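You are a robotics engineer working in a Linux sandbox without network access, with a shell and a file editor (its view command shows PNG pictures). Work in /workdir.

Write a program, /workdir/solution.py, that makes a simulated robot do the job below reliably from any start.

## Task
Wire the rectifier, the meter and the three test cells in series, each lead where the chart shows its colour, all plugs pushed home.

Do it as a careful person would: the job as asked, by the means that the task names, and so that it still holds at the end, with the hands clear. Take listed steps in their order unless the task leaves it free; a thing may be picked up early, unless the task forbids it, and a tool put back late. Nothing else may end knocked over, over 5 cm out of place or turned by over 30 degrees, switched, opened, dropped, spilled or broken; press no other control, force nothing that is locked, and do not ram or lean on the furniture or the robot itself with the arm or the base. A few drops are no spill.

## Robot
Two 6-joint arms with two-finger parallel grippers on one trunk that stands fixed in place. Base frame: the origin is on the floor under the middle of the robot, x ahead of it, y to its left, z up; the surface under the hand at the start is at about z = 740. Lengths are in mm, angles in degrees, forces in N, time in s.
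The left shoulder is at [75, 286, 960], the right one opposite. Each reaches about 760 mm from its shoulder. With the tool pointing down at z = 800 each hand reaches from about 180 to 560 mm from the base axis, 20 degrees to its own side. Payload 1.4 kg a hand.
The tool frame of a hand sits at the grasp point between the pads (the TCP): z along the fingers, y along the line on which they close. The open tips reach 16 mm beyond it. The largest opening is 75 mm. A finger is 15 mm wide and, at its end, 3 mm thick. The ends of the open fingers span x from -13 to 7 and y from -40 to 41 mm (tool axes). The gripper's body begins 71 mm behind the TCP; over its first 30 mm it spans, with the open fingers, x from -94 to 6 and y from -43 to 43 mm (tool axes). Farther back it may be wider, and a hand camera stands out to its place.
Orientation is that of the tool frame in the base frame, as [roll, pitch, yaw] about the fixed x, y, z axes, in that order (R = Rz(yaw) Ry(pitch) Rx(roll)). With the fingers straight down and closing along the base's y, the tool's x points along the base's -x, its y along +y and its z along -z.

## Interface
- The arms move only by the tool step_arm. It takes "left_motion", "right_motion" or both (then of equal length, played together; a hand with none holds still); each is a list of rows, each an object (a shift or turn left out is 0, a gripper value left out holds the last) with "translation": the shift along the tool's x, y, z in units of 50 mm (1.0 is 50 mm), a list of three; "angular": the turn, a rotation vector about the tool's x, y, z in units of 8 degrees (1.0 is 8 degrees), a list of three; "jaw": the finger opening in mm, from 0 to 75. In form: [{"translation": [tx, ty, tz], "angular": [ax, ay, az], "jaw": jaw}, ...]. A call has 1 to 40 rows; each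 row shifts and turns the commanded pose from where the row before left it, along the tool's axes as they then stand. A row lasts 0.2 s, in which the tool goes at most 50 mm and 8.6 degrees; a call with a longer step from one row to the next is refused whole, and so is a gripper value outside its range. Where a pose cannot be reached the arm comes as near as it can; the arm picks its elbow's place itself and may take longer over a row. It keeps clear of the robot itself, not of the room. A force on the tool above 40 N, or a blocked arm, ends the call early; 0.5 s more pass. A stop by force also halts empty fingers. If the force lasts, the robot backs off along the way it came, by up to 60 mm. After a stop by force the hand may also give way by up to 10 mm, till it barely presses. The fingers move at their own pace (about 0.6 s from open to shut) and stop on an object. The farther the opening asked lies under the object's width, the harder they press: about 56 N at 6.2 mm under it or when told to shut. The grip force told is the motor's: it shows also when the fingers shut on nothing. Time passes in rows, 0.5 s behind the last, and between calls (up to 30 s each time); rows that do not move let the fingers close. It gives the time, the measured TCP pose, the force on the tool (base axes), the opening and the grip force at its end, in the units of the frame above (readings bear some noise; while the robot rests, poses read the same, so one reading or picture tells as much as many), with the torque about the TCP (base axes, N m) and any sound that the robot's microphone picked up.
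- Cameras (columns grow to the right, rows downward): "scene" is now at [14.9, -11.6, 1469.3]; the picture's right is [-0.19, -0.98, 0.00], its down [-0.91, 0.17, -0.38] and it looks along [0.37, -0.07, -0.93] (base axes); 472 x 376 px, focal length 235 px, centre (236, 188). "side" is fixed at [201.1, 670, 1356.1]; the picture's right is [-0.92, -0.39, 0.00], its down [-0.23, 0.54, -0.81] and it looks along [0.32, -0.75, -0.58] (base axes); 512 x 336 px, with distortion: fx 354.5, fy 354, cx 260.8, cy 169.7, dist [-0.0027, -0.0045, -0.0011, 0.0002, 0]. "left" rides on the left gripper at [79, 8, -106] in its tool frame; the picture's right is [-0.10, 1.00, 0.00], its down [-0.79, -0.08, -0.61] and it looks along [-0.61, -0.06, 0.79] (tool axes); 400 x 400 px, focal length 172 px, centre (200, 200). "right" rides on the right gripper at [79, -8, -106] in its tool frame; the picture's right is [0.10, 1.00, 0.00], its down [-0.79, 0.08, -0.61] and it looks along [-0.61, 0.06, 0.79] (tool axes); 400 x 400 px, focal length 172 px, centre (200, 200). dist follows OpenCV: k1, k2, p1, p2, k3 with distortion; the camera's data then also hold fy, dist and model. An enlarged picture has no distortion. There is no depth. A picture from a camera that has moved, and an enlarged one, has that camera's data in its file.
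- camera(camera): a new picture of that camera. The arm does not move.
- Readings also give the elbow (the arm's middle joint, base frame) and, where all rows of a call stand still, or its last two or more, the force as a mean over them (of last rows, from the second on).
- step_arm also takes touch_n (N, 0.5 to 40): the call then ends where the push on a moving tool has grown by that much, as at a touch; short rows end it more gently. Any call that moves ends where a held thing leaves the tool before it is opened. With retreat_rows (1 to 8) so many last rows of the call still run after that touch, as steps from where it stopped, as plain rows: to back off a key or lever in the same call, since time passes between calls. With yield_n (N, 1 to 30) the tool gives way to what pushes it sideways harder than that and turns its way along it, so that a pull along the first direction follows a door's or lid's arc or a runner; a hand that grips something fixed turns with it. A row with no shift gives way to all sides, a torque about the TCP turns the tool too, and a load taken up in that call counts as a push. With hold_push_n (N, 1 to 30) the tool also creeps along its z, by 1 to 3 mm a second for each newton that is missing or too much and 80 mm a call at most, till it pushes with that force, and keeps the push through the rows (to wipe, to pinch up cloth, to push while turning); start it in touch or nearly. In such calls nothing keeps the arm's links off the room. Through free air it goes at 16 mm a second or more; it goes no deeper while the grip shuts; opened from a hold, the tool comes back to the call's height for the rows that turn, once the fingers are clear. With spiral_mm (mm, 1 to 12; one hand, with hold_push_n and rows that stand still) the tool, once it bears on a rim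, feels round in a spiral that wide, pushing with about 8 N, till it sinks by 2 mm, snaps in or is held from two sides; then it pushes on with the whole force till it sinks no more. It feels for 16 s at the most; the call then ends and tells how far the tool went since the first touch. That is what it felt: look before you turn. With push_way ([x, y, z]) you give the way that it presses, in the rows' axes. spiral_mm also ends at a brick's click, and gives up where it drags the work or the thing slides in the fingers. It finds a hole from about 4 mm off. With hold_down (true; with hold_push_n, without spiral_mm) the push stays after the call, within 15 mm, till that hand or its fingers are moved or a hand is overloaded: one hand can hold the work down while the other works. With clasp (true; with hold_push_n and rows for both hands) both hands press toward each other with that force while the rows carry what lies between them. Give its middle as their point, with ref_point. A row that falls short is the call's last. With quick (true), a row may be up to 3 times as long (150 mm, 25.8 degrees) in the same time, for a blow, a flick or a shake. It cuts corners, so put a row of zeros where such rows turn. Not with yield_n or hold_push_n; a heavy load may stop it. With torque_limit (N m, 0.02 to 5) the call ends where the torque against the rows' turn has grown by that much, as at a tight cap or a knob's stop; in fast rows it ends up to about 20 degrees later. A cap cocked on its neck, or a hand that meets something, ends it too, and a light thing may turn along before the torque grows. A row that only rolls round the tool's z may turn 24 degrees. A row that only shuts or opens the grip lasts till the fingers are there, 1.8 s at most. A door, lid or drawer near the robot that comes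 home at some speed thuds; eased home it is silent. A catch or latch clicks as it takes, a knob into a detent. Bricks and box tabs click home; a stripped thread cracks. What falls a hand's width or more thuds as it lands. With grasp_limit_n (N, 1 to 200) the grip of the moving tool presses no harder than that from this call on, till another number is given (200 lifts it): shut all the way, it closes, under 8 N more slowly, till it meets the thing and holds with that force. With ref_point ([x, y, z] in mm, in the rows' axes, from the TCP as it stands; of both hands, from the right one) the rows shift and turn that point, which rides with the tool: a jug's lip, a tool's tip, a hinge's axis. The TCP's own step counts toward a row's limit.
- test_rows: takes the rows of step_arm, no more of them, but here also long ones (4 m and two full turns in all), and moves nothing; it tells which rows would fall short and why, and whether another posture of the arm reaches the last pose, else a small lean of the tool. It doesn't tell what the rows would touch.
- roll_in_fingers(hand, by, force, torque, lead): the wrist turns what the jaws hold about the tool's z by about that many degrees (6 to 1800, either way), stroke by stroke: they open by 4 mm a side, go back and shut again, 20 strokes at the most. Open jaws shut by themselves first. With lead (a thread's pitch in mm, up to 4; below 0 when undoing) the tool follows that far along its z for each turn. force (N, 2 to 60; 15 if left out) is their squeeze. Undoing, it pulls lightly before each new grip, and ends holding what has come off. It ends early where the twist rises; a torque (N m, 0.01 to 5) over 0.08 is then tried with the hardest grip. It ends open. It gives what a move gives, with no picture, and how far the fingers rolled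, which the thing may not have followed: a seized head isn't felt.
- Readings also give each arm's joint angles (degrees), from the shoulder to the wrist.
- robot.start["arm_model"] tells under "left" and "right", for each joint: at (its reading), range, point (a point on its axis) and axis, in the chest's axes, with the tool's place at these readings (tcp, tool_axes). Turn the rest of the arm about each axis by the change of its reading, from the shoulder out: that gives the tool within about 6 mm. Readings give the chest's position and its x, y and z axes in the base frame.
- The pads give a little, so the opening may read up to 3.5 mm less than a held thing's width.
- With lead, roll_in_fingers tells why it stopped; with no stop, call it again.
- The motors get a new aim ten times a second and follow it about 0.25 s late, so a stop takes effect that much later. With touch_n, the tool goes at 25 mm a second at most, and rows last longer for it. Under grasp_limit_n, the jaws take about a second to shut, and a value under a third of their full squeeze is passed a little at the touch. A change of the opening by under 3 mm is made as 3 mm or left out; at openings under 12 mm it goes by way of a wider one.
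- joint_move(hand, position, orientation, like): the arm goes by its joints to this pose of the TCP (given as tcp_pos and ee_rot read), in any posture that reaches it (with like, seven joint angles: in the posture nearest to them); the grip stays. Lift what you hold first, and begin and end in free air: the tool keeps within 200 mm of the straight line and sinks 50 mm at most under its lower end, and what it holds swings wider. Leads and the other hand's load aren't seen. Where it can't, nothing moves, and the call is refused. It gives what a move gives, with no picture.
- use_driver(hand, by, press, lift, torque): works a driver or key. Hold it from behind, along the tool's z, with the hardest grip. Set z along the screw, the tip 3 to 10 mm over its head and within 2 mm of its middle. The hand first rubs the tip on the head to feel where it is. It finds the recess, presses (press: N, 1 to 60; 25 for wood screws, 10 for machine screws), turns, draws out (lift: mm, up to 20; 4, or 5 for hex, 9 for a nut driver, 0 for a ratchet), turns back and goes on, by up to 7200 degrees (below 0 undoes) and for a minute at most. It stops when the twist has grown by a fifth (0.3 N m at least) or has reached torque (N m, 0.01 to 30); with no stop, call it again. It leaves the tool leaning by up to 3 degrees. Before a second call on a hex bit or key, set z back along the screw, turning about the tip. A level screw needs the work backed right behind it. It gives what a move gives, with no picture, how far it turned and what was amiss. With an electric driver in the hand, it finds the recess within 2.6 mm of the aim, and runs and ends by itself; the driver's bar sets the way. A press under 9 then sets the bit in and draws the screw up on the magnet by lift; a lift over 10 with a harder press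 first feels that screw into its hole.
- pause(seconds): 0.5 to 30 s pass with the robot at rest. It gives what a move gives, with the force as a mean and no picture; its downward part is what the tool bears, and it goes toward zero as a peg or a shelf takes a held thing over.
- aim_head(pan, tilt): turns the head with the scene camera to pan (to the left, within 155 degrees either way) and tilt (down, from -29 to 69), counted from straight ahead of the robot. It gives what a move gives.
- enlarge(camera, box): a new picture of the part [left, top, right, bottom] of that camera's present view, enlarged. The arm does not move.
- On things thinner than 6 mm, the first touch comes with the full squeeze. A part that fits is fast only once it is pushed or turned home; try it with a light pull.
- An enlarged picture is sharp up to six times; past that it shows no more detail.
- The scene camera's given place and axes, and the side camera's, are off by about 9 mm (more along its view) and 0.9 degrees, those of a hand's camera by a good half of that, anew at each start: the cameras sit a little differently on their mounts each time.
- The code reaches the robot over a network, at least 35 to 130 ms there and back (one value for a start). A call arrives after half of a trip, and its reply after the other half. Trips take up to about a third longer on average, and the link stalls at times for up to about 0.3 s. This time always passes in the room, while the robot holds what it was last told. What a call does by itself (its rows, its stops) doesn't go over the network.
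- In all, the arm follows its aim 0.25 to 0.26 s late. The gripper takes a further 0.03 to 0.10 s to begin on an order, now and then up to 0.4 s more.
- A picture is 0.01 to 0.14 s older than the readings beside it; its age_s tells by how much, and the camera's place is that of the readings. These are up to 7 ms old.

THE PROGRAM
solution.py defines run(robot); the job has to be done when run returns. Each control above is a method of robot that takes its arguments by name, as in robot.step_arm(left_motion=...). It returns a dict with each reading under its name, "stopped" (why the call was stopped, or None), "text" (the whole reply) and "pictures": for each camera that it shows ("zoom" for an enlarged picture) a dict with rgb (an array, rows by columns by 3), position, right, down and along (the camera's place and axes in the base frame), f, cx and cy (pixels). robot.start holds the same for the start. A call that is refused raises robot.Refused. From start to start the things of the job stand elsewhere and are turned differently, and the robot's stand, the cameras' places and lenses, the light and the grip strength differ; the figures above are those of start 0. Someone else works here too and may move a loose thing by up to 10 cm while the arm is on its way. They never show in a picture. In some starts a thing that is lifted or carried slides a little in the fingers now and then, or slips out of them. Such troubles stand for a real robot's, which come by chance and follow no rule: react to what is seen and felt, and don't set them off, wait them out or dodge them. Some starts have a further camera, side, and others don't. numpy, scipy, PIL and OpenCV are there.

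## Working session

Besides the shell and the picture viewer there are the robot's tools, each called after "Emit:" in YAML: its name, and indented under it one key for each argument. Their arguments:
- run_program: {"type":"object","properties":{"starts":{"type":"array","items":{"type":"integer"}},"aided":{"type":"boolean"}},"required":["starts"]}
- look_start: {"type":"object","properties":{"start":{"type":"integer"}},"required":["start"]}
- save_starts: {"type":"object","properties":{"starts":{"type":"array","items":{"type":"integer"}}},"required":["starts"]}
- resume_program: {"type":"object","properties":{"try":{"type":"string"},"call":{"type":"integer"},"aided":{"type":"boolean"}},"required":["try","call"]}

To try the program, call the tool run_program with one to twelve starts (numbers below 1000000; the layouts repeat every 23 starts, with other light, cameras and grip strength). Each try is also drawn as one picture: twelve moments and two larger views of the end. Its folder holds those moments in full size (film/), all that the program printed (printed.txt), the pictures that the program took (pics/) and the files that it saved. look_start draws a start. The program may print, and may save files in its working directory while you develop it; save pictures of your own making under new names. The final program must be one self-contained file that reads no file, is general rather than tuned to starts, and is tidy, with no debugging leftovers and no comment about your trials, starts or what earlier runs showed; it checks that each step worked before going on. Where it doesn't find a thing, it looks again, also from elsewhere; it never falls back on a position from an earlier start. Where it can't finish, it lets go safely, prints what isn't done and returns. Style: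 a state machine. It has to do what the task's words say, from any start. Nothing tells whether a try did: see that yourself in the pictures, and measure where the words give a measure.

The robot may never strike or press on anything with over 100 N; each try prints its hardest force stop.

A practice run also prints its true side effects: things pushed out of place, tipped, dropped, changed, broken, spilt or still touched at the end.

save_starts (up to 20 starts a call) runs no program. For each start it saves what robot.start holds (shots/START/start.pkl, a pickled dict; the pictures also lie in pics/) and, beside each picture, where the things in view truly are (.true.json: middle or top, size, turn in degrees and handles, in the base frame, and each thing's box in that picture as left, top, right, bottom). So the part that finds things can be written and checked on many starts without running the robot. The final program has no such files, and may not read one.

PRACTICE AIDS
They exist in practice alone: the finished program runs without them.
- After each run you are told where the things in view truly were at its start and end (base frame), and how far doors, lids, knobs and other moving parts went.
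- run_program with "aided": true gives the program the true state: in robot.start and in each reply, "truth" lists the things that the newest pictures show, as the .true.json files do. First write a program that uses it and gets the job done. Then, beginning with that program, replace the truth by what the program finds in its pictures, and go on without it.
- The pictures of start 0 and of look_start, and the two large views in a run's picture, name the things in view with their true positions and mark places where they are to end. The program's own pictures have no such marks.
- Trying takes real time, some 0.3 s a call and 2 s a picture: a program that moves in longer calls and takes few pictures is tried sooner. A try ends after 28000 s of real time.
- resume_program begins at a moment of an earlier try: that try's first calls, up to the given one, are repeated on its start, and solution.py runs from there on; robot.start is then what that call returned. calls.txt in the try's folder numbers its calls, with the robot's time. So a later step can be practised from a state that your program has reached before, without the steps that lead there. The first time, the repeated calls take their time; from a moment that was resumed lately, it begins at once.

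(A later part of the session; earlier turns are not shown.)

View /workdir/runs/039_start208/film.png

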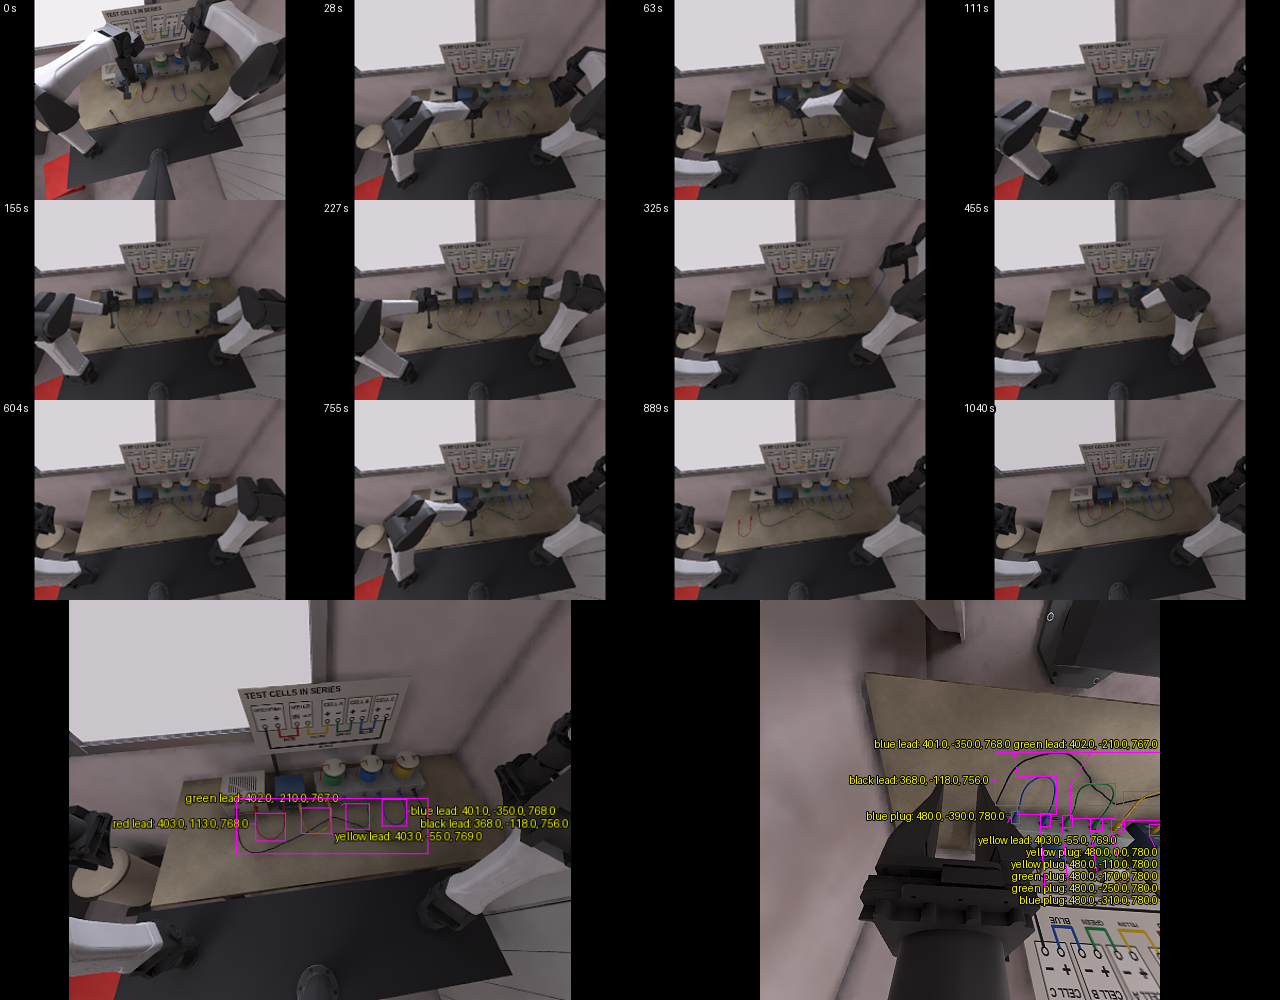

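Emit:
run_program:
  starts: [219,220,221,222,223,224,225,226,227,228,229,231]

```text
start 219: the program ran to its end; ended at 877 s after 581 calls; force stops 0; side effects: none; picture: runs/040_start219/film.png
truly, at the start (base frame, mm): red lead middle [334.0, -40.0, 743.0]; red plug middle [421.0, -19.0, 746.0], turned -103.0 degrees; red plug middle [403.0, -97.0, 746.0], turned -103.0 degrees; yellow lead middle [278.0, 114.0, 743.0]; yellow plug middle [360.0, 147.0, 746.0], turned -94.0 degrees; yellow plug middle [354.0, 68.0, 746.0], turned -94.0 degrees; green lead middle [243.0, -409.0, 743.0]; green plug middle [326.0, -380.0, 746.0], turned -96.0 degrees; green plug middle [319.0, -459.0, 746.0], turned -97.0 degrees; blue lead middle [259.0, -233.0, 743.0]; blue plug middle [336.0, -187.0, 746.0], turned -86.0 degrees; blue plug middle [342.0, -267.0, 746.0], turned -86.0 degrees; black lead middle [202.0, -151.0, 639.0]; black plug middle [318.0, -487.0, 746.0], turned -112.0 degrees; black plug middle [301.0, 196.0, 746.0], turned -59.0 degrees
truly, at the end (base frame, mm): red lead middle [404.0, 61.0, 766.0]; red plug middle [480.0, 115.0, 780.0], turned -90.0 degrees; red plug middle [480.0, 10.0, 780.0], turned -90.0 degrees; yellow lead middle [403.0, -106.0, 770.0]; yellow plug middle [480.0, -50.0, 780.0], turned -90.0 degrees; yellow plug middle [480.0, -160.0, 780.0], turned -90.0 degrees; green lead middle [401.0, -260.0, 769.0]; green plug middle [480.0, -220.0, 780.0], turned -90.0 degrees; green plug middle [480.0, -300.0, 780.0], turned -89.0 degrees; blue lead middle [403.0, -398.0, 765.0]; blue plug middle [480.0, -360.0, 780.0], turned -90.0 degrees; blue plug middle [480.0, -440.0, 780.0], turned -90.0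 degrees; black lead middle [319.0, -175.0, 752.0]; black plug middle [480.0, -500.0, 780.0], turned -90.0 degrees; black plug middle [480.0, 185.0, 780.0], turned -90.0 degrees
All plugs are home, as the chart shows them.

start 220: the program ran to its end; ended at 982 s after 587 calls; force stops 0; side effects: none; picture: runs/040_start220/film.png
truly, at the start (base frame, mm): red lead middle [384.0, -9.0, 743.0]; red plug middle [430.0, 67.0, 746.0], turned -58.0 degrees; red plug middle [473.0, -1.0, 746.0], turned -58.0 degrees; yellow lead middle [353.0, 234.0, 743.0]; yellow plug middle [441.0, 226.0, 746.0], turned -122.0 degrees; yellow plug middle [400.0, 158.0, 746.0], turned -122.0 degrees; green lead middle [330.0, -295.0, 743.0]; green plug middle [408.0, -250.0, 746.0], turned -86.0 degrees; green plug middle [413.0, -330.0, 746.0], turned -86.0 degrees; blue lead middle [304.0, -110.0, 743.0]; blue plug middle [392.0, -97.0, 746.0], turned -108.0 degrees; blue plug middle [368.0, -173.0, 746.0], turned -107.0 degrees; black lead middle [290.0, -29.0, 740.0]; black plug middle [394.0, -402.0, 746.0], turned -97.0 degrees; black plug middle [482.0, 307.0, 746.0], turned -97.0 degrees
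truly, at the end (base frame, mm): red lead middle [454.0, 160.0, 767.0]; red plug middle [530.0, 215.0, 780.0], turned -90.0 degrees; red plug middle [530.0, 110.0, 780.0], turned -90.0 degrees; yellow lead middle [453.0, -5.0, 770.0]; yellow plug middle [530.0, 50.0, 780.0], turned -90.0 degrees; yellow plug middle [530.0, -60.0, 780.0], turned -90.0 degrees; green lead middle [451.0, -160.0, 769.0]; green plug middle [530.0, -120.0, 780.0], turned -90.0 degrees; green plug middle [530.0, -200.0, 780.0], turned -90.0 degrees; blue lead middle [452.0, -302.0, 767.0]; blue plug middle [530.0, -260.0, 780.0], turned -89.0 degrees; blue plug middle [530.0, -340.0, 780.0], turned -90.0 degrees; black lead middle [368.0, -73.0, 749.0]; black plug middle [530.0, -400.0, 780.0], turned -90.0 degrees; black plug middle [530.0, 285.0, 780.0], turned -90.0 degrees
All plugs are home, as the chart shows them.

start 221: the program ran to its end; ended at 976 s after 592 calls; force stops 0; side effects: none; picture: runs/040_start221/film.png
truly, at the start (base frame, mm): red lead middle [319.0, -51.0, 743.0]; red plug middle [397.0, -8.0, 746.0], turned -88.0 degrees; red plug middle [401.0, -88.0, 746.0], turned -88.0 degrees; yellow lead middle [375.0, 106.0, 743.0]; yellow plug middle [464.0, 106.0, 746.0], turned -116.0 degrees; yellow plug middle [429.0, 34.0, 746.0], turned -116.0 degrees; green lead middle [399.0, -409.0, 743.0]; green plug middle [450.0, -335.0, 746.0], turned -61.0 degrees; green plug middle [488.0, -405.0, 746.0], turned -61.0 degrees; blue lead middle [344.0, -162.0, 743.0]; blue plug middle [434.0, -162.0, 746.0], turned -117.0 degrees; blue plug middle [398.0, -233.0, 746.0], turned -116.0 degrees; black lead middle [281.0, -136.0, 725.0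]; black plug middle [484.0, -466.0, 746.0], turned -81.0 degrees; black plug middle [373.0, 237.0, 746.0], turned -80.0 degrees
truly, at the end (base frame, mm): red lead middle [453.0, 112.0, 770.0]; red plug middle [530.0, 165.0, 780.0], turned -90.0 degrees; red plug middle [530.0, 60.0, 780.0], turned -90.0 degrees; yellow lead middle [455.0, -54.0, 765.0]; yellow plug middle [530.0, 0.0, 780.0], turned -90.0 degrees; yellow plug middle [530.0, -110.0, 780.0], turned -90.0 degrees; green lead middle [451.0, -209.0, 769.0]; green plug middle [530.0, -170.0, 780.0], turned -90.0 degrees; green plug middle [530.0, -250.0, 780.0], turned -90.0 degrees; blue lead middle [452.0, -349.0, 768.0]; blue plug middle [530.0, -310.0, 780.0], turned -90.0 degrees; blue plug middle [530.0, -390.0, 780.0], turned -90.0 degrees; black lead middle [347.0, -118.0, 750.0]; black plug middle [530.0, -450.0, 780.0], turned -91.0 degrees; black plug middle [530.0, 235.0, 780.0], turned -90.0 degrees
All plugs are home, as the chart shows them.

start 222: the program ran to its end; ended at 943 s after 583 calls; force stops 0; side effects: none; picture: runs/040_start222/film.png
truly, at the start (base frame, mm): red lead middle [311.0, 2.0, 743.0]; red plug middle [358.0, 78.0, 746.0], turned -58.0 degrees; red plug middle [401.0, 11.0, 746.0], turned -58.0 degrees; yellow lead middle [415.0, 73.0, 743.0]; yellow plug middle [495.0, 113.0, 746.0], turned -90.0 degrees; yellow plug middle [496.0, 33.0, 746.0], turned -90.0 degrees; green lead middle [406.0, -341.0, 743.0]; green plug middle [492.0, -316.0, 746.0], turned -100.0 degrees; green plug middle [478.0, -395.0, 746.0], turned -100.0 degrees; blue lead middle [348.0, -192.0, 743.0]; blue plug middle [405.0, -123.0, 746.0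], turned -67.0 degrees; blue plug middle [437.0, -197.0, 746.0], turned -66.0 degrees; black lead middle [246.0, -67.0, 640.0]; black plug middle [376.0, -398.0, 746.0], turned -112.0 degrees; black plug middle [343.0, 271.0, 746.0], turned -69.0 degrees
truly, at the end (base frame, mm): red lead middle [453.0, 162.0, 769.0]; red plug middle [530.0, 215.0, 780.0], turned -90.0 degrees; red plug middle [530.0, 110.0, 780.0], turned -90.0 degrees; yellow lead middle [454.0, -4.0, 766.0]; yellow plug middle [530.0, 50.0, 780.0], turned -90.0 degrees; yellow plug middle [530.0, -60.0, 780.0], turned -90.0 degrees; green lead middle [451.0, -160.0, 770.0]; green plug middle [530.0, -120.0, 780.0], turned -90.0 degrees; green plug middle [530.0, -200.0, 780.0], turned -90.0 degrees; blue lead middle [452.0, -303.0, 765.0]; blue plug middle [530.0, -260.0, 780.0], turned -89.0 degrees; blue plug middle [530.0, -340.0, 780.0], turned -90.0 degrees; black lead middle [345.0, -51.0, 752.0]; black plug middle [530.0, -400.0, 780.0], turned -90.0 degrees; black plug middle [530.0, 285.0, 780.0], turned -89.0 degrees
All plugs are home, as the chart shows them.

start 223: the program ran to its end; ended at 1063 s after 642 calls; force stops 0; side effects: none; picture: runs/040_start223/film.png
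truly, at the start (base frame, mm): red lead middle [369.0, 33.0, 743.0]; red plug middle [444.0, 81.0, 746.0], turned -84.0 degrees; red plug middle [453.0, 2.0, 746.0], turned -84.0 degrees; yellow lead middle [411.0, 282.0, 743.0]; yellow plug middle [498.0, 319.0, 746.0], turned -101.0 degrees; yellow plug middle [482.0, 240.0, 746.0], turned -101.0 degrees; green lead middle [304.0, -232.0, 746.0]; green plug middle [387.0, -233.0, 746.0], turned -118.0 degrees; green plug middle [369.0, -290.0, 746.0], turned -107.0 degrees; blue lead middle [330.0, -131.0, 743.0]; blue plug middle [410.0, -92.0, 746.0], turned -90.0 degrees; blue plug middle [410.0, -172.0, 746.0], turned -90.0 degrees; black lead middle [292.0, -55.0, 741.0]; black plug middle [480.0, -392.0, 746.0], turned -83.0 degrees; black plug middle [395.0, 318.0, 746.0], turned -83.0 degrees
truly, at the end (base frame, mm): red lead middle [454.0, 162.0, 767.0]; red plug middle [530.0, 215.0, 780.0], turned -90.0 degrees; red plug middle [530.0, 110.0, 780.0], turned -90.0 degrees; yellow lead middle [454.0, -15.0, 770.0]; yellow plug middle [530.0, 50.0, 780.0], turned -90.0 degrees; yellow plug middle [530.0, -60.0, 780.0], turned -90.0 degrees; green lead middle [451.0, -160.0, 769.0]; green plug middle [530.0, -120.0, 780.0], turned -90.0 degrees; green plug middle [530.0, -200.0, 780.0], turned -90.0 degrees; blue lead middle [451.0, -300.0, 769.0]; blue plug middle [530.0, -260.0, 780.0], turned -90.0 degrees; blue plug middle [530.0, -340.0, 780.0], turned -90.0 degrees; black lead middle [348.0, -57.0, 749.0]; black plug middle [530.0, -400.0, 780.0], turned -90.0 degrees; black plug middle [530.0, 285.0, 780.0], turned -90.0 degrees
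All plugs are home, as the chart shows them.

start 224: the program ran to its end; ended at 1101 s after 720 calls; force stops 0; side effects: none; picture: runs/040_start224/film.png
truly, at the start (base frame, mm): red lead middle [380.0, -56.0, 743.0]; red plug middle [467.0, -35.0, 746.0], turned -103.0 degrees; red plug middle [449.0, -113.0, 746.0], turned -103.0 degrees; yellow lead middle [334.0, 97.0, 744.0]; yellow plug middle [400.0, 156.0, 746.0], turned -74.0 degrees; yellow plug middle [423.0, 82.0, 746.0], turned -75.0 degrees; green lead middle [395.0, -355.0, 743.0]; green plug middle [484.0, -347.0, 746.0], turned -111.0 degrees; green plug middle [455.0, -421.0, 746.0], turned -111.0 degrees; blue lead middle [345.0, -186.0, 743.0]; blue plug middle [432.0, -166.0, 746.0], turned -105.0 degrees; blue plug middle [413.0, -244.0, 746.0], turned -103.0 degrees; black lead middle [322.0, -162.0, 743.0]; black plug middle [465.0, -526.0, 746.0], turned -91.0 degrees; black plug middle [482.0, 189.0, 746.0], turned -91.0 degrees
truly, at the end (base frame, mm): red lead middle [454.0, 60.0, 767.0]; red plug middle [530.0, 115.0, 780.0], turned -90.0 degrees; red plug middle [530.0, 10.0, 780.0], turned -90.0 degrees; yellow lead middle [454.0, -105.0, 769.0]; yellow plug middle [530.0, -50.0, 780.0], turned -90.0 degrees; yellow plug middle [530.0, -160.0, 780.0], turned -90.0 degrees; green lead middle [451.0, -260.0, 770.0]; green plug middle [530.0, -220.0, 780.0], turned -90.0 degrees; green plug middle [530.0, -300.0, 780.0], turned -90.0 degrees; blue lead middle [452.0, -397.0, 766.0]; blue plug middle [530.0, -360.0, 780.0], turned -90.0 degrees; blue plug middle [530.0, -440.0, 780.0], turned -91.0 degrees; black lead middle [356.0, -160.0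, 749.0]; black plug middle [530.0, -500.0, 780.0], turned -90.0 degrees; black plug middle [530.0, 185.0, 780.0], turned -90.0 degrees
All plugs are home, as the chart shows them.

start 225: the program ran to its end; ended at 922 s after 550 calls; force stops 0; side effects: none; picture: runs/040_start225/film.png
truly, at the start (base frame, mm): red lead middle [261.0, -2.0, 743.0]; red plug middle [308.0, 72.0, 746.0], turned -59.0 degrees; red plug middle [350.0, 7.0, 746.0], turned -59.0 degrees; yellow lead middle [315.0, 138.0, 743.0]; yellow plug middle [378.0, 202.0, 746.0], turned -71.0 degrees; yellow plug middle [404.0, 126.0, 746.0], turned -71.0 degrees; green lead middle [309.0, -318.0, 743.0]; green plug middle [364.0, -247.0, 746.0], turned -64.0 degrees; green plug middle [399.0, -319.0, 746.0], turned -64.0 degrees; blue lead middle [285.0, -82.0, 743.0]; blue plug middle [374.0, -67.0, 746.0], turned -107.0 degrees; blue plug middle [349.0, -142.0, 746.0], turned -104.0 degrees; black lead middle [214.0, -9.0, 685.0]; black plug middle [319.0, -376.0, 746.0], turned -113.0 degrees; black plug middle [391.0, 332.0, 746.0], turned -74.0 degrees
truly, at the end (base frame, mm): red lead middle [403.0, 163.0, 769.0]; red plug middle [480.0, 215.0, 780.0], turned -90.0 degrees; red plug middle [480.0, 110.0, 780.0], turned -90.0 degrees; yellow lead middle [404.0, -4.0, 766.0]; yellow plug middle [480.0, 50.0, 780.0], turned -90.0 degrees; yellow plug middle [480.0, -60.0, 780.0], turned -90.0 degrees; green lead middle [401.0, -160.0, 770.0]; green plug middle [480.0, -120.0, 780.0], turned -90.0 degrees; green plug middle [480.0, -200.0, 780.0], turned -90.0 degrees; blue lead middle [402.0, -300.0, 767.0]; blue plug middle [480.0, -260.0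, 780.0], turned -90.0 degrees; blue plug middle [480.0, -340.0, 780.0], turned -90.0 degrees; black lead middle [305.0, -58.0, 750.0]; black plug middle [480.0, -400.0, 780.0], turned -90.0 degrees; black plug middle [480.0, 285.0, 780.0], turned -90.0 degrees
All plugs are home, as the chart shows them.

start 226: the program ran to its end; ended at 957 s after 593 calls; force stops 0; side effects: none; picture: runs/040_start226/film.png
truly, at the start (base frame, mm): red lead middle [304.0, 77.0, 746.0]; red plug middle [365.0, 143.0, 746.0], turned -68.0 degrees; red plug middle [392.0, 68.0, 746.0], turned -69.0 degrees; yellow lead middle [380.0, 181.0, 743.0]; yellow plug middle [454.0, 211.0, 746.0], turned -85.0 degrees; yellow plug middle [461.0, 131.0, 746.0], turned -85.0 degrees; green lead middle [352.0, -252.0, 743.0]; green plug middle [427.0, -203.0, 746.0], turned -84.0 degrees; green plug middle [436.0, -283.0, 746.0], turned -84.0 degrees; blue lead middle [310.0, -105.0, 746.0]; blue plug middle [395.0, -82.0, 746.0], turned -103.0 degrees; blue plug middle [383.0, -158.0, 746.0], turned -100.0 degrees; black lead middle [318.0, 18.0, 742.0]; black plug middle [478.0, -334.0, 746.0], turned -88.0 degrees; black plug middle [451.0, 381.0, 746.0], turned -88.0 degrees
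truly, at the end (base frame, mm): red lead middle [453.0, 212.0, 769.0]; red plug middle [530.0, 265.0, 780.0], turned -90.0 degrees; red plug middle [530.0, 160.0, 780.0], turned -90.0 degrees; yellow lead middle [455.0, 57.0, 770.0]; yellow plug middle [530.0, 100.0, 780.0], turned -90.0 degrees; yellow plug middle [530.0, -10.0, 780.0], turned -90.0 degrees; green lead middle [451.0, -110.0, 770.0]; green plug middle [530.0, -70.0, 780.0], turned -90.0 degrees; green plug middle [530.0, -150.0, 780.0], turned -90.0 degrees; blue lead middle [452.0, -250.0, 768.0]; blue plug middle [530.0, -210.0, 780.0], turned -90.0 degrees; blue plug middle [530.0, -290.0, 780.0], turned -90.0 degrees; black lead middle [354.0, 10.0, 749.0]; black plug middle [530.0, -350.0, 780.0], turned -90.0 degrees; black plug middle [530.0, 335.0, 780.0], turned -90.0 degrees
All plugs are home, as the chart shows them.

start 227: the program ran to its end; ended at 973 s after 639 calls; force stops 0; side effects: none; picture: runs/040_start227/film.png
truly, at the start (base frame, mm): red lead middle [378.0, -70.0, 743.0]; red plug middle [468.0, -70.0, 746.0], turned -116.0 degrees; red plug middle [432.0, -141.0, 746.0], turned -116.0 degrees; yellow lead middle [391.0, 19.0, 743.0]; yellow plug middle [473.0, 52.0, 746.0], turned -94.0 degrees; yellow plug middle [468.0, -27.0, 746.0], turned -94.0 degrees; green lead middle [362.0, -408.0, 743.0]; green plug middle [451.0, -415.0, 746.0], turned -121.0 degrees; green plug middle [410.0, -484.0, 746.0], turned -121.0 degrees; blue lead middle [376.0, -302.0, 743.0]; blue plug middle [425.0, -227.0, 746.0], turned -60.0 degrees; blue plug middle [465.0, -296.0, 746.0], turned -60.0 degrees; black lead middle [315.0, -165.0, 742.0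]; black plug middle [446.0, -528.0, 746.0], turned -92.0 degrees; black plug middle [478.0, 186.0, 746.0], turned -93.0 degrees
truly, at the end (base frame, mm): red lead middle [452.0, 63.0, 772.0]; red plug middle [530.0, 115.0, 780.0], turned -90.0 degrees; red plug middle [530.0, 10.0, 780.0], turned -90.0 degrees; yellow lead middle [456.0, -106.0, 762.0]; yellow plug middle [530.0, -50.0, 780.0], turned -90.0 degrees; yellow plug middle [530.0, -160.0, 780.0], turned -90.0 degrees; green lead middle [452.0, -260.0, 769.0]; green plug middle [530.0, -220.0, 780.0], turned -90.0 degrees; green plug middle [530.0, -300.0, 780.0], turned -90.0 degrees; blue lead middle [451.0, -400.0, 768.0]; blue plug middle [530.0, -360.0, 780.0], turned -90.0 degrees; blue plug middle [530.0, -440.0, 780.0], turned -90.0 degrees; black lead middle [353.0, -162.0, 749.0]; black plug middle [530.0, -500.0, 780.0], turned -90.0 degrees; black plug middle [530.0, 185.0, 780.0], turned -90.0 degrees
All plugs are home, as the chart shows them.

start 228: the program ran to its end; ended at 982 s after 597 calls; force stops 0; side effects: none; picture: runs/040_start228/film.png
truly, at the start (base frame, mm): red lead middle [388.0, -34.0, 743.0]; red plug middle [477.0, -22.0, 746.0], turned -109.0 degrees; red plug middle [451.0, -98.0, 746.0], turned -109.0 degrees; yellow lead middle [375.0, 85.0, 743.0]; yellow plug middle [463.0, 98.0, 746.0], turned -108.0 degrees; yellow plug middle [438.0, 22.0, 746.0], turned -108.0 degrees; green lead middle [401.0, -465.0, 743.0]; green plug middle [469.0, -407.0, 746.0], turned -77.0 degrees; green plug middle [488.0, -485.0, 746.0], turned -77.0 degrees; blue lead middle [285.0, -212.0, 745.0]; blue plug middle [372.0, -202.0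, 746.0], turned -111.0 degrees; blue plug middle [349.0, -277.0, 746.0], turned -111.0 degrees; black lead middle [281.0, -194.0, 737.0]; black plug middle [460.0, -536.0, 746.0], turned -85.0 degrees; black plug middle [398.0, 175.0, 746.0], turned -85.0 degrees
truly, at the end (base frame, mm): red lead middle [453.0, 63.0, 769.0]; red plug middle [530.0, 115.0, 780.0], turned -90.0 degrees; red plug middle [530.0, 10.0, 780.0], turned -90.0 degrees; yellow lead middle [455.0, -106.0, 764.0]; yellow plug middle [530.0, -50.0, 780.0], turned -91.0 degrees; yellow plug middle [530.0, -160.0, 780.0], turned -90.0 degrees; green lead middle [453.0, -261.0, 765.0]; green plug middle [530.0, -220.0, 780.0], turned -90.0 degrees; green plug middle [530.0, -300.0, 780.0], turned -90.0 degrees; blue lead middle [454.0, -395.0, 762.0]; blue plug middle [530.0, -360.0, 780.0], turned -90.0 degrees; blue plug middle [530.0, -440.0, 780.0], turned -90.0 degrees; black lead middle [413.0, -173.0, 750.0]; black plug middle [530.0, -500.0, 780.0], turned -90.0 degrees; black plug middle [530.0, 185.0, 780.0], turned -90.0 degrees
All plugs are home, as the chart shows them.

start 229: the program ran to its end; ended at 871 s after 570 calls; force stops 0; side effects: none; picture: runs/040_start229/film.png
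truly, at the start (base frame, mm): red lead middle [346.0, 41.0, 743.0]; red plug middle [395.0, 116.0, 746.0], turned -60.0 degrees; red plug middle [435.0, 47.0, 746.0], turned -60.0 degrees; yellow lead middle [354.0, 257.0, 743.0]; yellow plug middle [441.0, 277.0, 746.0], turned -103.0 degrees; yellow plug middle [423.0, 199.0, 746.0], turned -103.0 degrees; green lead middle [320.0, -280.0, 743.0]; green plug middle [404.0, -248.0, 746.0], turned -95.0 degrees; green plug middle [396.0, -328.0, 746.0], turned -95.0 degrees; blue lead middle [246.0, -95.0, 746.0]; blue plug middle [314.0, -33.0, 746.0], turned -72.0 degrees; blue plug middle [332.0, -110.0, 746.0], turned -72.0 degrees; black lead middle [279.0, -44.0, 742.0]; black plug middle [444.0, -393.0, 746.0], turned -87.0 degrees; black plug middle [407.0, 321.0, 746.0], turned -87.0 degrees
truly, at the end (base frame, mm): red lead middle [403.0, 212.0, 769.0]; red plug middle [480.0, 265.0, 780.0], turned -90.0 degrees; red plug middle [480.0, 160.0, 780.0], turned -90.0 degrees; yellow lead middle [403.0, 45.0, 769.0]; yellow plug middle [480.0, 100.0, 780.0], turned -90.0 degrees; yellow plug middle [480.0, -10.0, 780.0], turned -90.0 degrees; green lead middle [402.0, -110.0, 767.0]; green plug middle [480.0, -70.0, 780.0], turned -90.0 degrees; green plug middle [480.0, -150.0, 780.0], turned -90.0 degrees; blue lead middle [401.0, -251.0, 769.0]; blue plug middle [480.0, -210.0, 780.0], turned -90.0 degrees; blue plug middle [480.0, -290.0, 780.0], turned -90.0 degrees; black lead middle [314.0, -30.0, 749.0]; black plug middle [480.0, -350.0, 780.0], turned -90.0 degrees; black plug middle [480.0, 335.0, 780.0], turned -90.0 degrees
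All plugs are home, as the chart shows them.

start 231: the program ran to its end; ended at 965 s after 638 calls; force stops 0; side effects: none; picture: runs/040_start231/film.png
truly, at the start (base frame, mm): red lead middle [348.0, 6.0, 743.0]; red plug middle [438.0, 2.0, 746.0], turned -119.0 degrees; red plug middle [399.0, -68.0, 746.0], turned -119.0 degrees; yellow lead middle [351.0, 142.0, 743.0]; yellow plug middle [440.0, 152.0, 746.0], turned -110.0 degrees; yellow plug middle [412.0, 76.0, 746.0], turned -110.0 degrees; green lead middle [271.0, -402.0, 743.0]; green plug middle [322.0, -329.0, 746.0], turned -61.0 degrees; green plug middle [361.0, -399.0, 746.0], turned -62.0 degrees; blue lead middle [307.0, -232.0, 743.0]; blue plug middle [389.0, -196.0, 746.0], turned -93.0 degrees; blue plug middle [385.0, -276.0, 746.0], turned -93.0 degrees; black lead middle [185.0, -68.0, 620.0]; black plug middle [253.0, -425.0, 746.0], turned -131.0 degrees; black plug middle [291.0, 266.0, 746.0], turned -61.0 degrees
truly, at the end (base frame, mm): red lead middle [404.0, 115.0, 766.0]; red plug middle [480.0, 165.0, 780.0], turned -90.0 degrees; red plug middle [480.0, 60.0, 780.0], turned -90.0 degrees; yellow lead middle [403.0, -55.0, 770.0]; yellow plug middle [480.0, 0.0, 780.0], turned -91.0 degrees; yellow plug middle [480.0, -110.0, 780.0], turned -90.0 degrees; green lead middle [401.0, -210.0, 769.0]; green plug middle [480.0, -170.0, 780.0], turned -90.0 degrees; green plug middle [480.0, -250.0, 780.0], turned -90.0 degrees; blue lead middle [402.0, -350.0, 767.0]; blue plug middle [480.0, -310.0, 780.0], turned -90.0 degrees; blue plug middle [480.0, -390.0, 780.0], turned -90.0 degrees; black lead middle [318.0, -126.0, 750.0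]; black plug middle [480.0, -450.0, 780.0], turned -90.0 degrees; black plug middle [480.0, 235.0, 780.0], turned -90.0 degrees
All plugs are home, as the chart shows them.
```

```bash
cd /workdir
python3 - <<'E'
import glob
from PIL import Image, ImageDraw
rows=[]
for s in (221,222,223,224,225,226,227,228,229,231):
    fs=sorted(glob.glob(f'runs/040_start{s}/pics/*.png'))[-3:]
    ims=[Image.open(f).convert('RGB') for f in fs]
    w,h=ims[0].size
    print(s,[f.split('/')[-1] for f in fs],w,h)
    r=Image.new('RGB',(3*420,int(420*h/w)))
    for k,i in enumerate(ims): r.paste(i.resize((420,int(420*h/w)),Image.LANCZOS),(420*k,0))
    ImageDraw.Draw(r).text((4,4),str(s),fill=(255,255,0))
    rows.append(r)
for n in (0,1):
    H=rows[0].size[1]
    m=Image.new('RGB',(1260,H*5))
    for k,r in enumerate(rows[5*n:5*n+5]): m.paste(r,(0,H*k))
    m.save(f'v/end{n}.png')
E
cat runs/0{39,40}_*/printed.txt | sort | uniq -c; cmp solution.py runs/040_start231/solution.py && echo same
```

```text
221 ['644_zoom.png', '645_zoom.png', '646_zoom.png'] 472 376
222 ['635_zoom.png', '636_zoom.png', '637_zoom.png'] 472 376
223 ['695_zoom.png', '696_zoom.png', '697_zoom.png'] 472 376
224 ['774_zoom.png', '775_zoom.png', '776_zoom.png'] 472 376
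225 ['600_zoom.png', '601_zoom.png', '602_zoom.png'] 472 376
226 ['645_zoom.png', '646_zoom.png', '647_zoom.png'] 472 376
227 ['690_zoom.png', '691_zoom.png', '692_zoom.png'] 472 376
228 ['649_zoom.png', '650_zoom.png', '651_zoom.png'] 472 376
229 ['619_zoom.png', '620_zoom.png', '621_zoom.png'] 472 376
231 ['690_zoom.png', '691_zoom.png', '692_zoom.png'] 472 376
     24 All plugs are home, as the chart shows them.
same
```

View /workdir/v/end0.png

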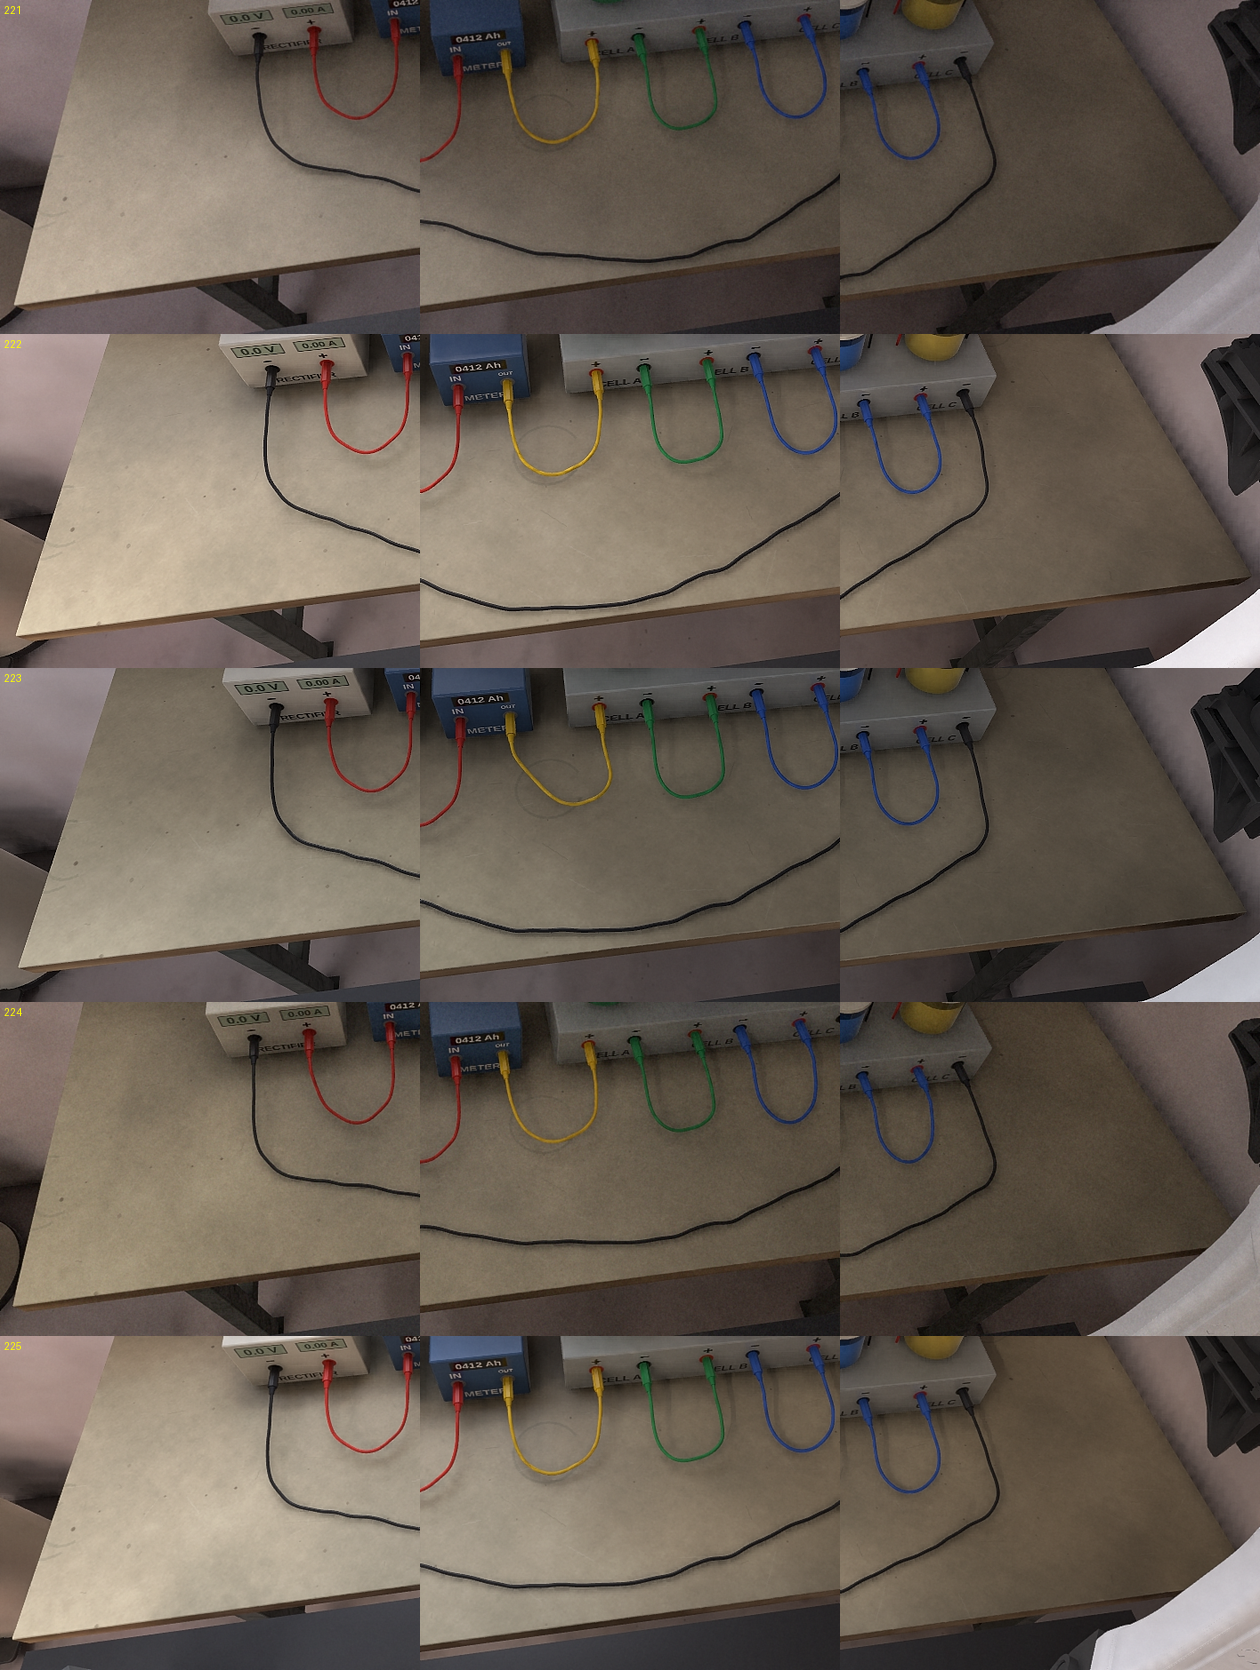

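View /workdir/v/end1.png

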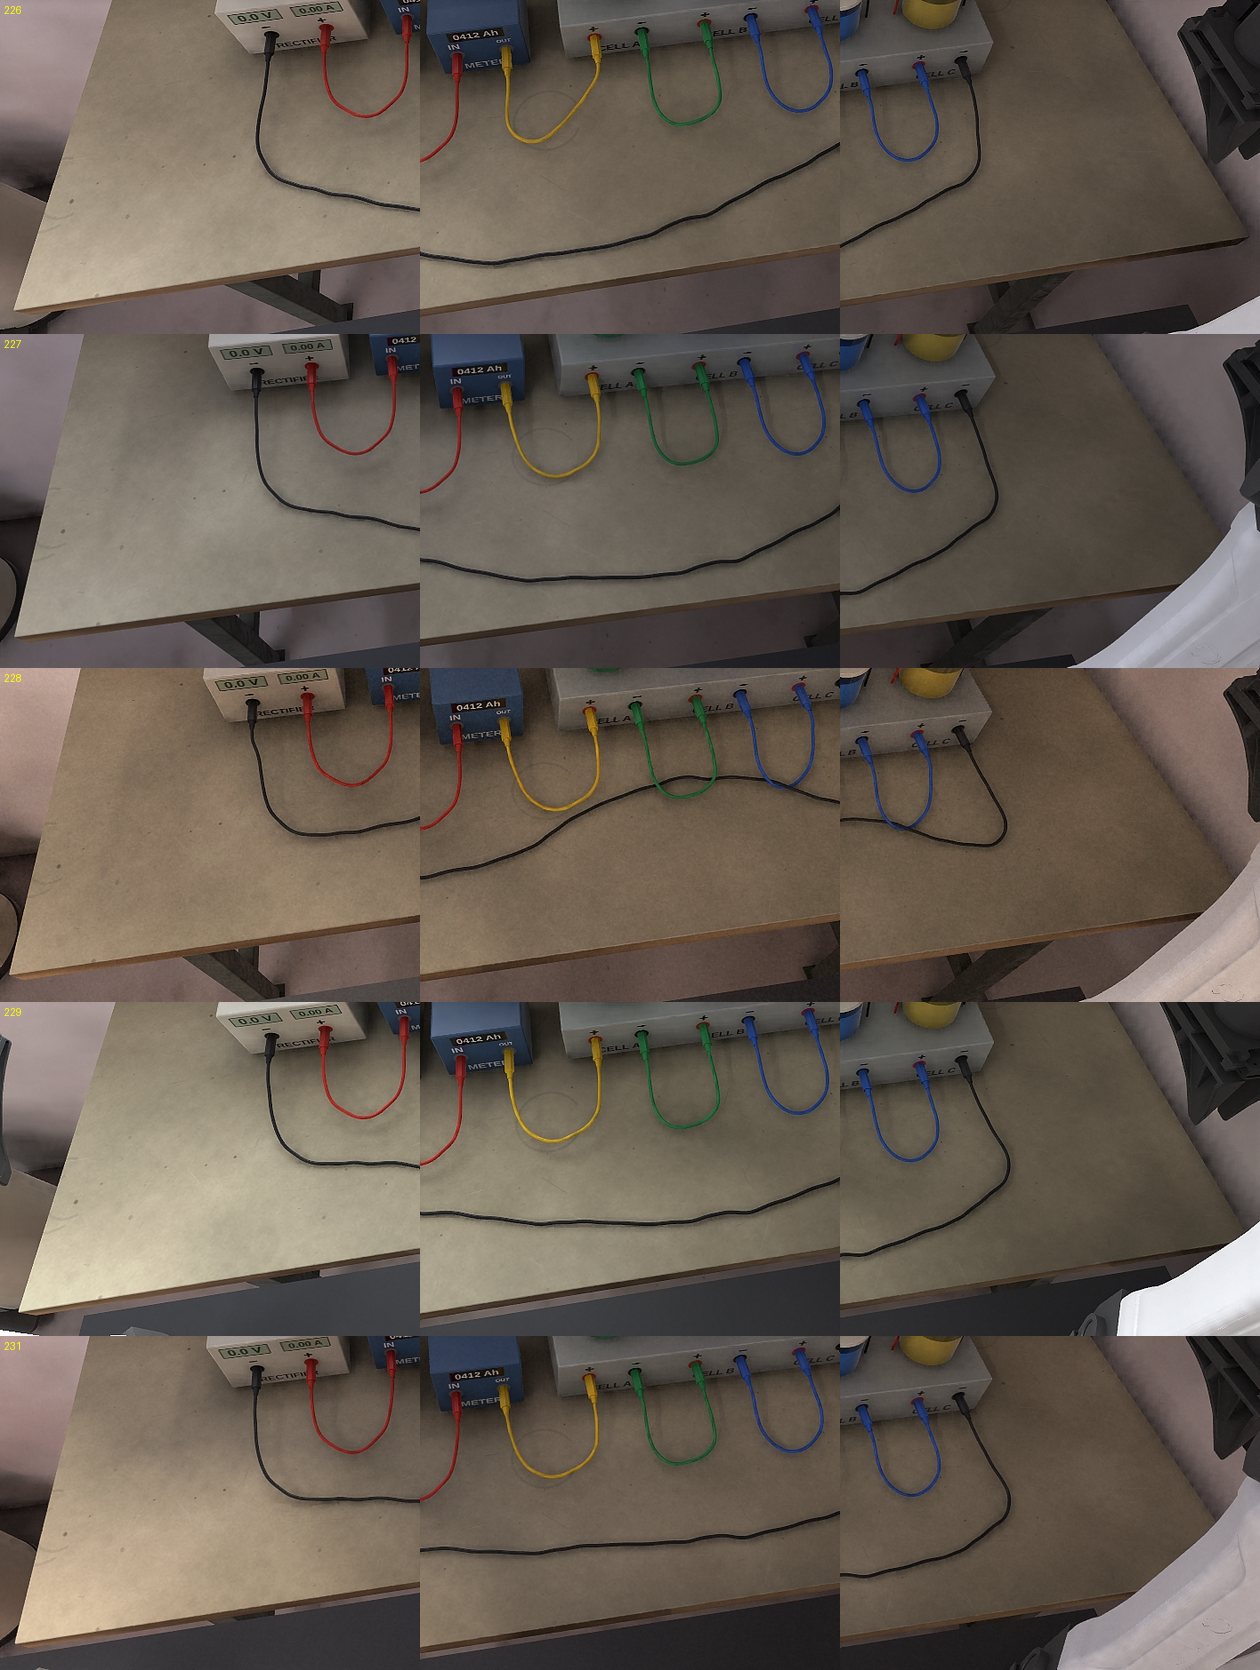

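```bash
cd /workdir; cmp solution.py final_b.py && echo "unchanged since the tries"; grep -nE "^(import|from) " solution.py; grep -nE "print\(|open\(|pickle|imwrite|truth|sleep" solution.py; grep -n "#" solution.py | grep -viE "^[0-9]+: *# -{10}" | cut -c1-150; grep -hiE "thud|left the tool|stopped|force" runs/0{39,40}_*/calls.txt | head
```

```text
unchanged since the tries
7:import itertools
8:from contextlib import suppress
9:from dataclasses import dataclass, replace
10:from enum import Enum, auto
12:import cv2
13:import numpy as np
14:from scipy.optimize import least_squares, linear_sum_assignment
15:from scipy.spatial import ConvexHull
16:from scipy.spatial.transform import Rotation
1417:            print(f"Not done: no plug is known to be home in {', '.join(missing)}. Last trouble: {self.trouble}.")
1419:            print("All plugs are home, as the chart shows them.")
21:# The sockets, from left to right: their names, the colour of their discs, their spacing.
31:# A plug, measured back from the tip of its pin, and a short lead's U.
37:PINCH = 33.0  # where it is gripped
42:# One finger's outline as the hand camera sees it: tool x, distance from the pad's plane, tool z.
45:HAND_LENS = (172.0, np.array([400.0, 400.0]))  # focal length and picture size, in pixels
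193:        self.rgb = rgb + np.maximum(rgb - 170, 0) ** 2 / 60  # the camera flattens highlights, and their colours
289:    coolness = light[..., 2] - light[..., 0]  # a sheen makes black as light as the table, but not as warm
460:        fill = min(stripes[:4].mean(), stripes[5:].mean())  # the top's sheen may blank the middle
525:    best = np.zeros(4)  # shifts forward, to the left and up, and the pitch
560:JOINTS = [0, 1, 3, 4, 5, 6]  # of the seven readings, those that move
562:STIFFNESS = np.array([80, 70, 80, 10.5, 10, 10]) * 1000.0  # N mm per radian
563:PLAY = np.radians([0.13, 0.29, 0.13, 0.17, 0.19, 0.15])  # how far friction lets each joint trail
564:OFFSET_SPREAD = np.radians([0.5, 1.2, 0.7, 3.0, 1.5, 2.5])  # how far the joints may be from their readings
565:PLACE_SPREAD = 2.5  # how far the TCP may be from its reading, in the middle of its range
568:TURNING_X = 350.0  # from here on a hand can rise and turn without meeting the trunk
577:        self.limits[ELBOW, 0] = np.radians(21)  # the arm is never stretched quite straight
809:FINGER_DROP = 16.3  # how far the fingers' ends lie below the TCP
811:WALL_ALONG = 835.0  # as far right as hand and wrist may go: a wall stands by the bench
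813:LAY_DEPTH = -65.0  # where a plug's tip is laid down
815:HANG_Z, TOUCH_Z = TABLE_Z + 330, TABLE_Z + 260  # TCP heights: a short lead hangs free, touches the table
930:    rest_to: int = 0  # 1 or -1: the lead is lifted whole, and laid out to the right or to the left
932:    short_by: float = 0.0  # how much nearer to the robot it is laid out, to stay in reach
936:    source: int = None  # the socket in which the plug stands, if it does
1135:FIRST_TOUCH = 2.5  # how deep the pin seems to be when it first bears on a socket
1136:STUCK_DEPTH = 10.0  # how deep it is when it sticks
1137:SEARCH = ((0, 0), (0, 0), (0, 1.8), (0, -1.8), (1.8, 0), (-1.8, 0), (0, 3.2), (0, -3.2))  # (right, up)
1170:    aim: np.ndarray = None  # where the pin is pushed: the hole, or a little beside it
1171:    touch: np.ndarray = None  # where its tip was when it first bore on the socket
```

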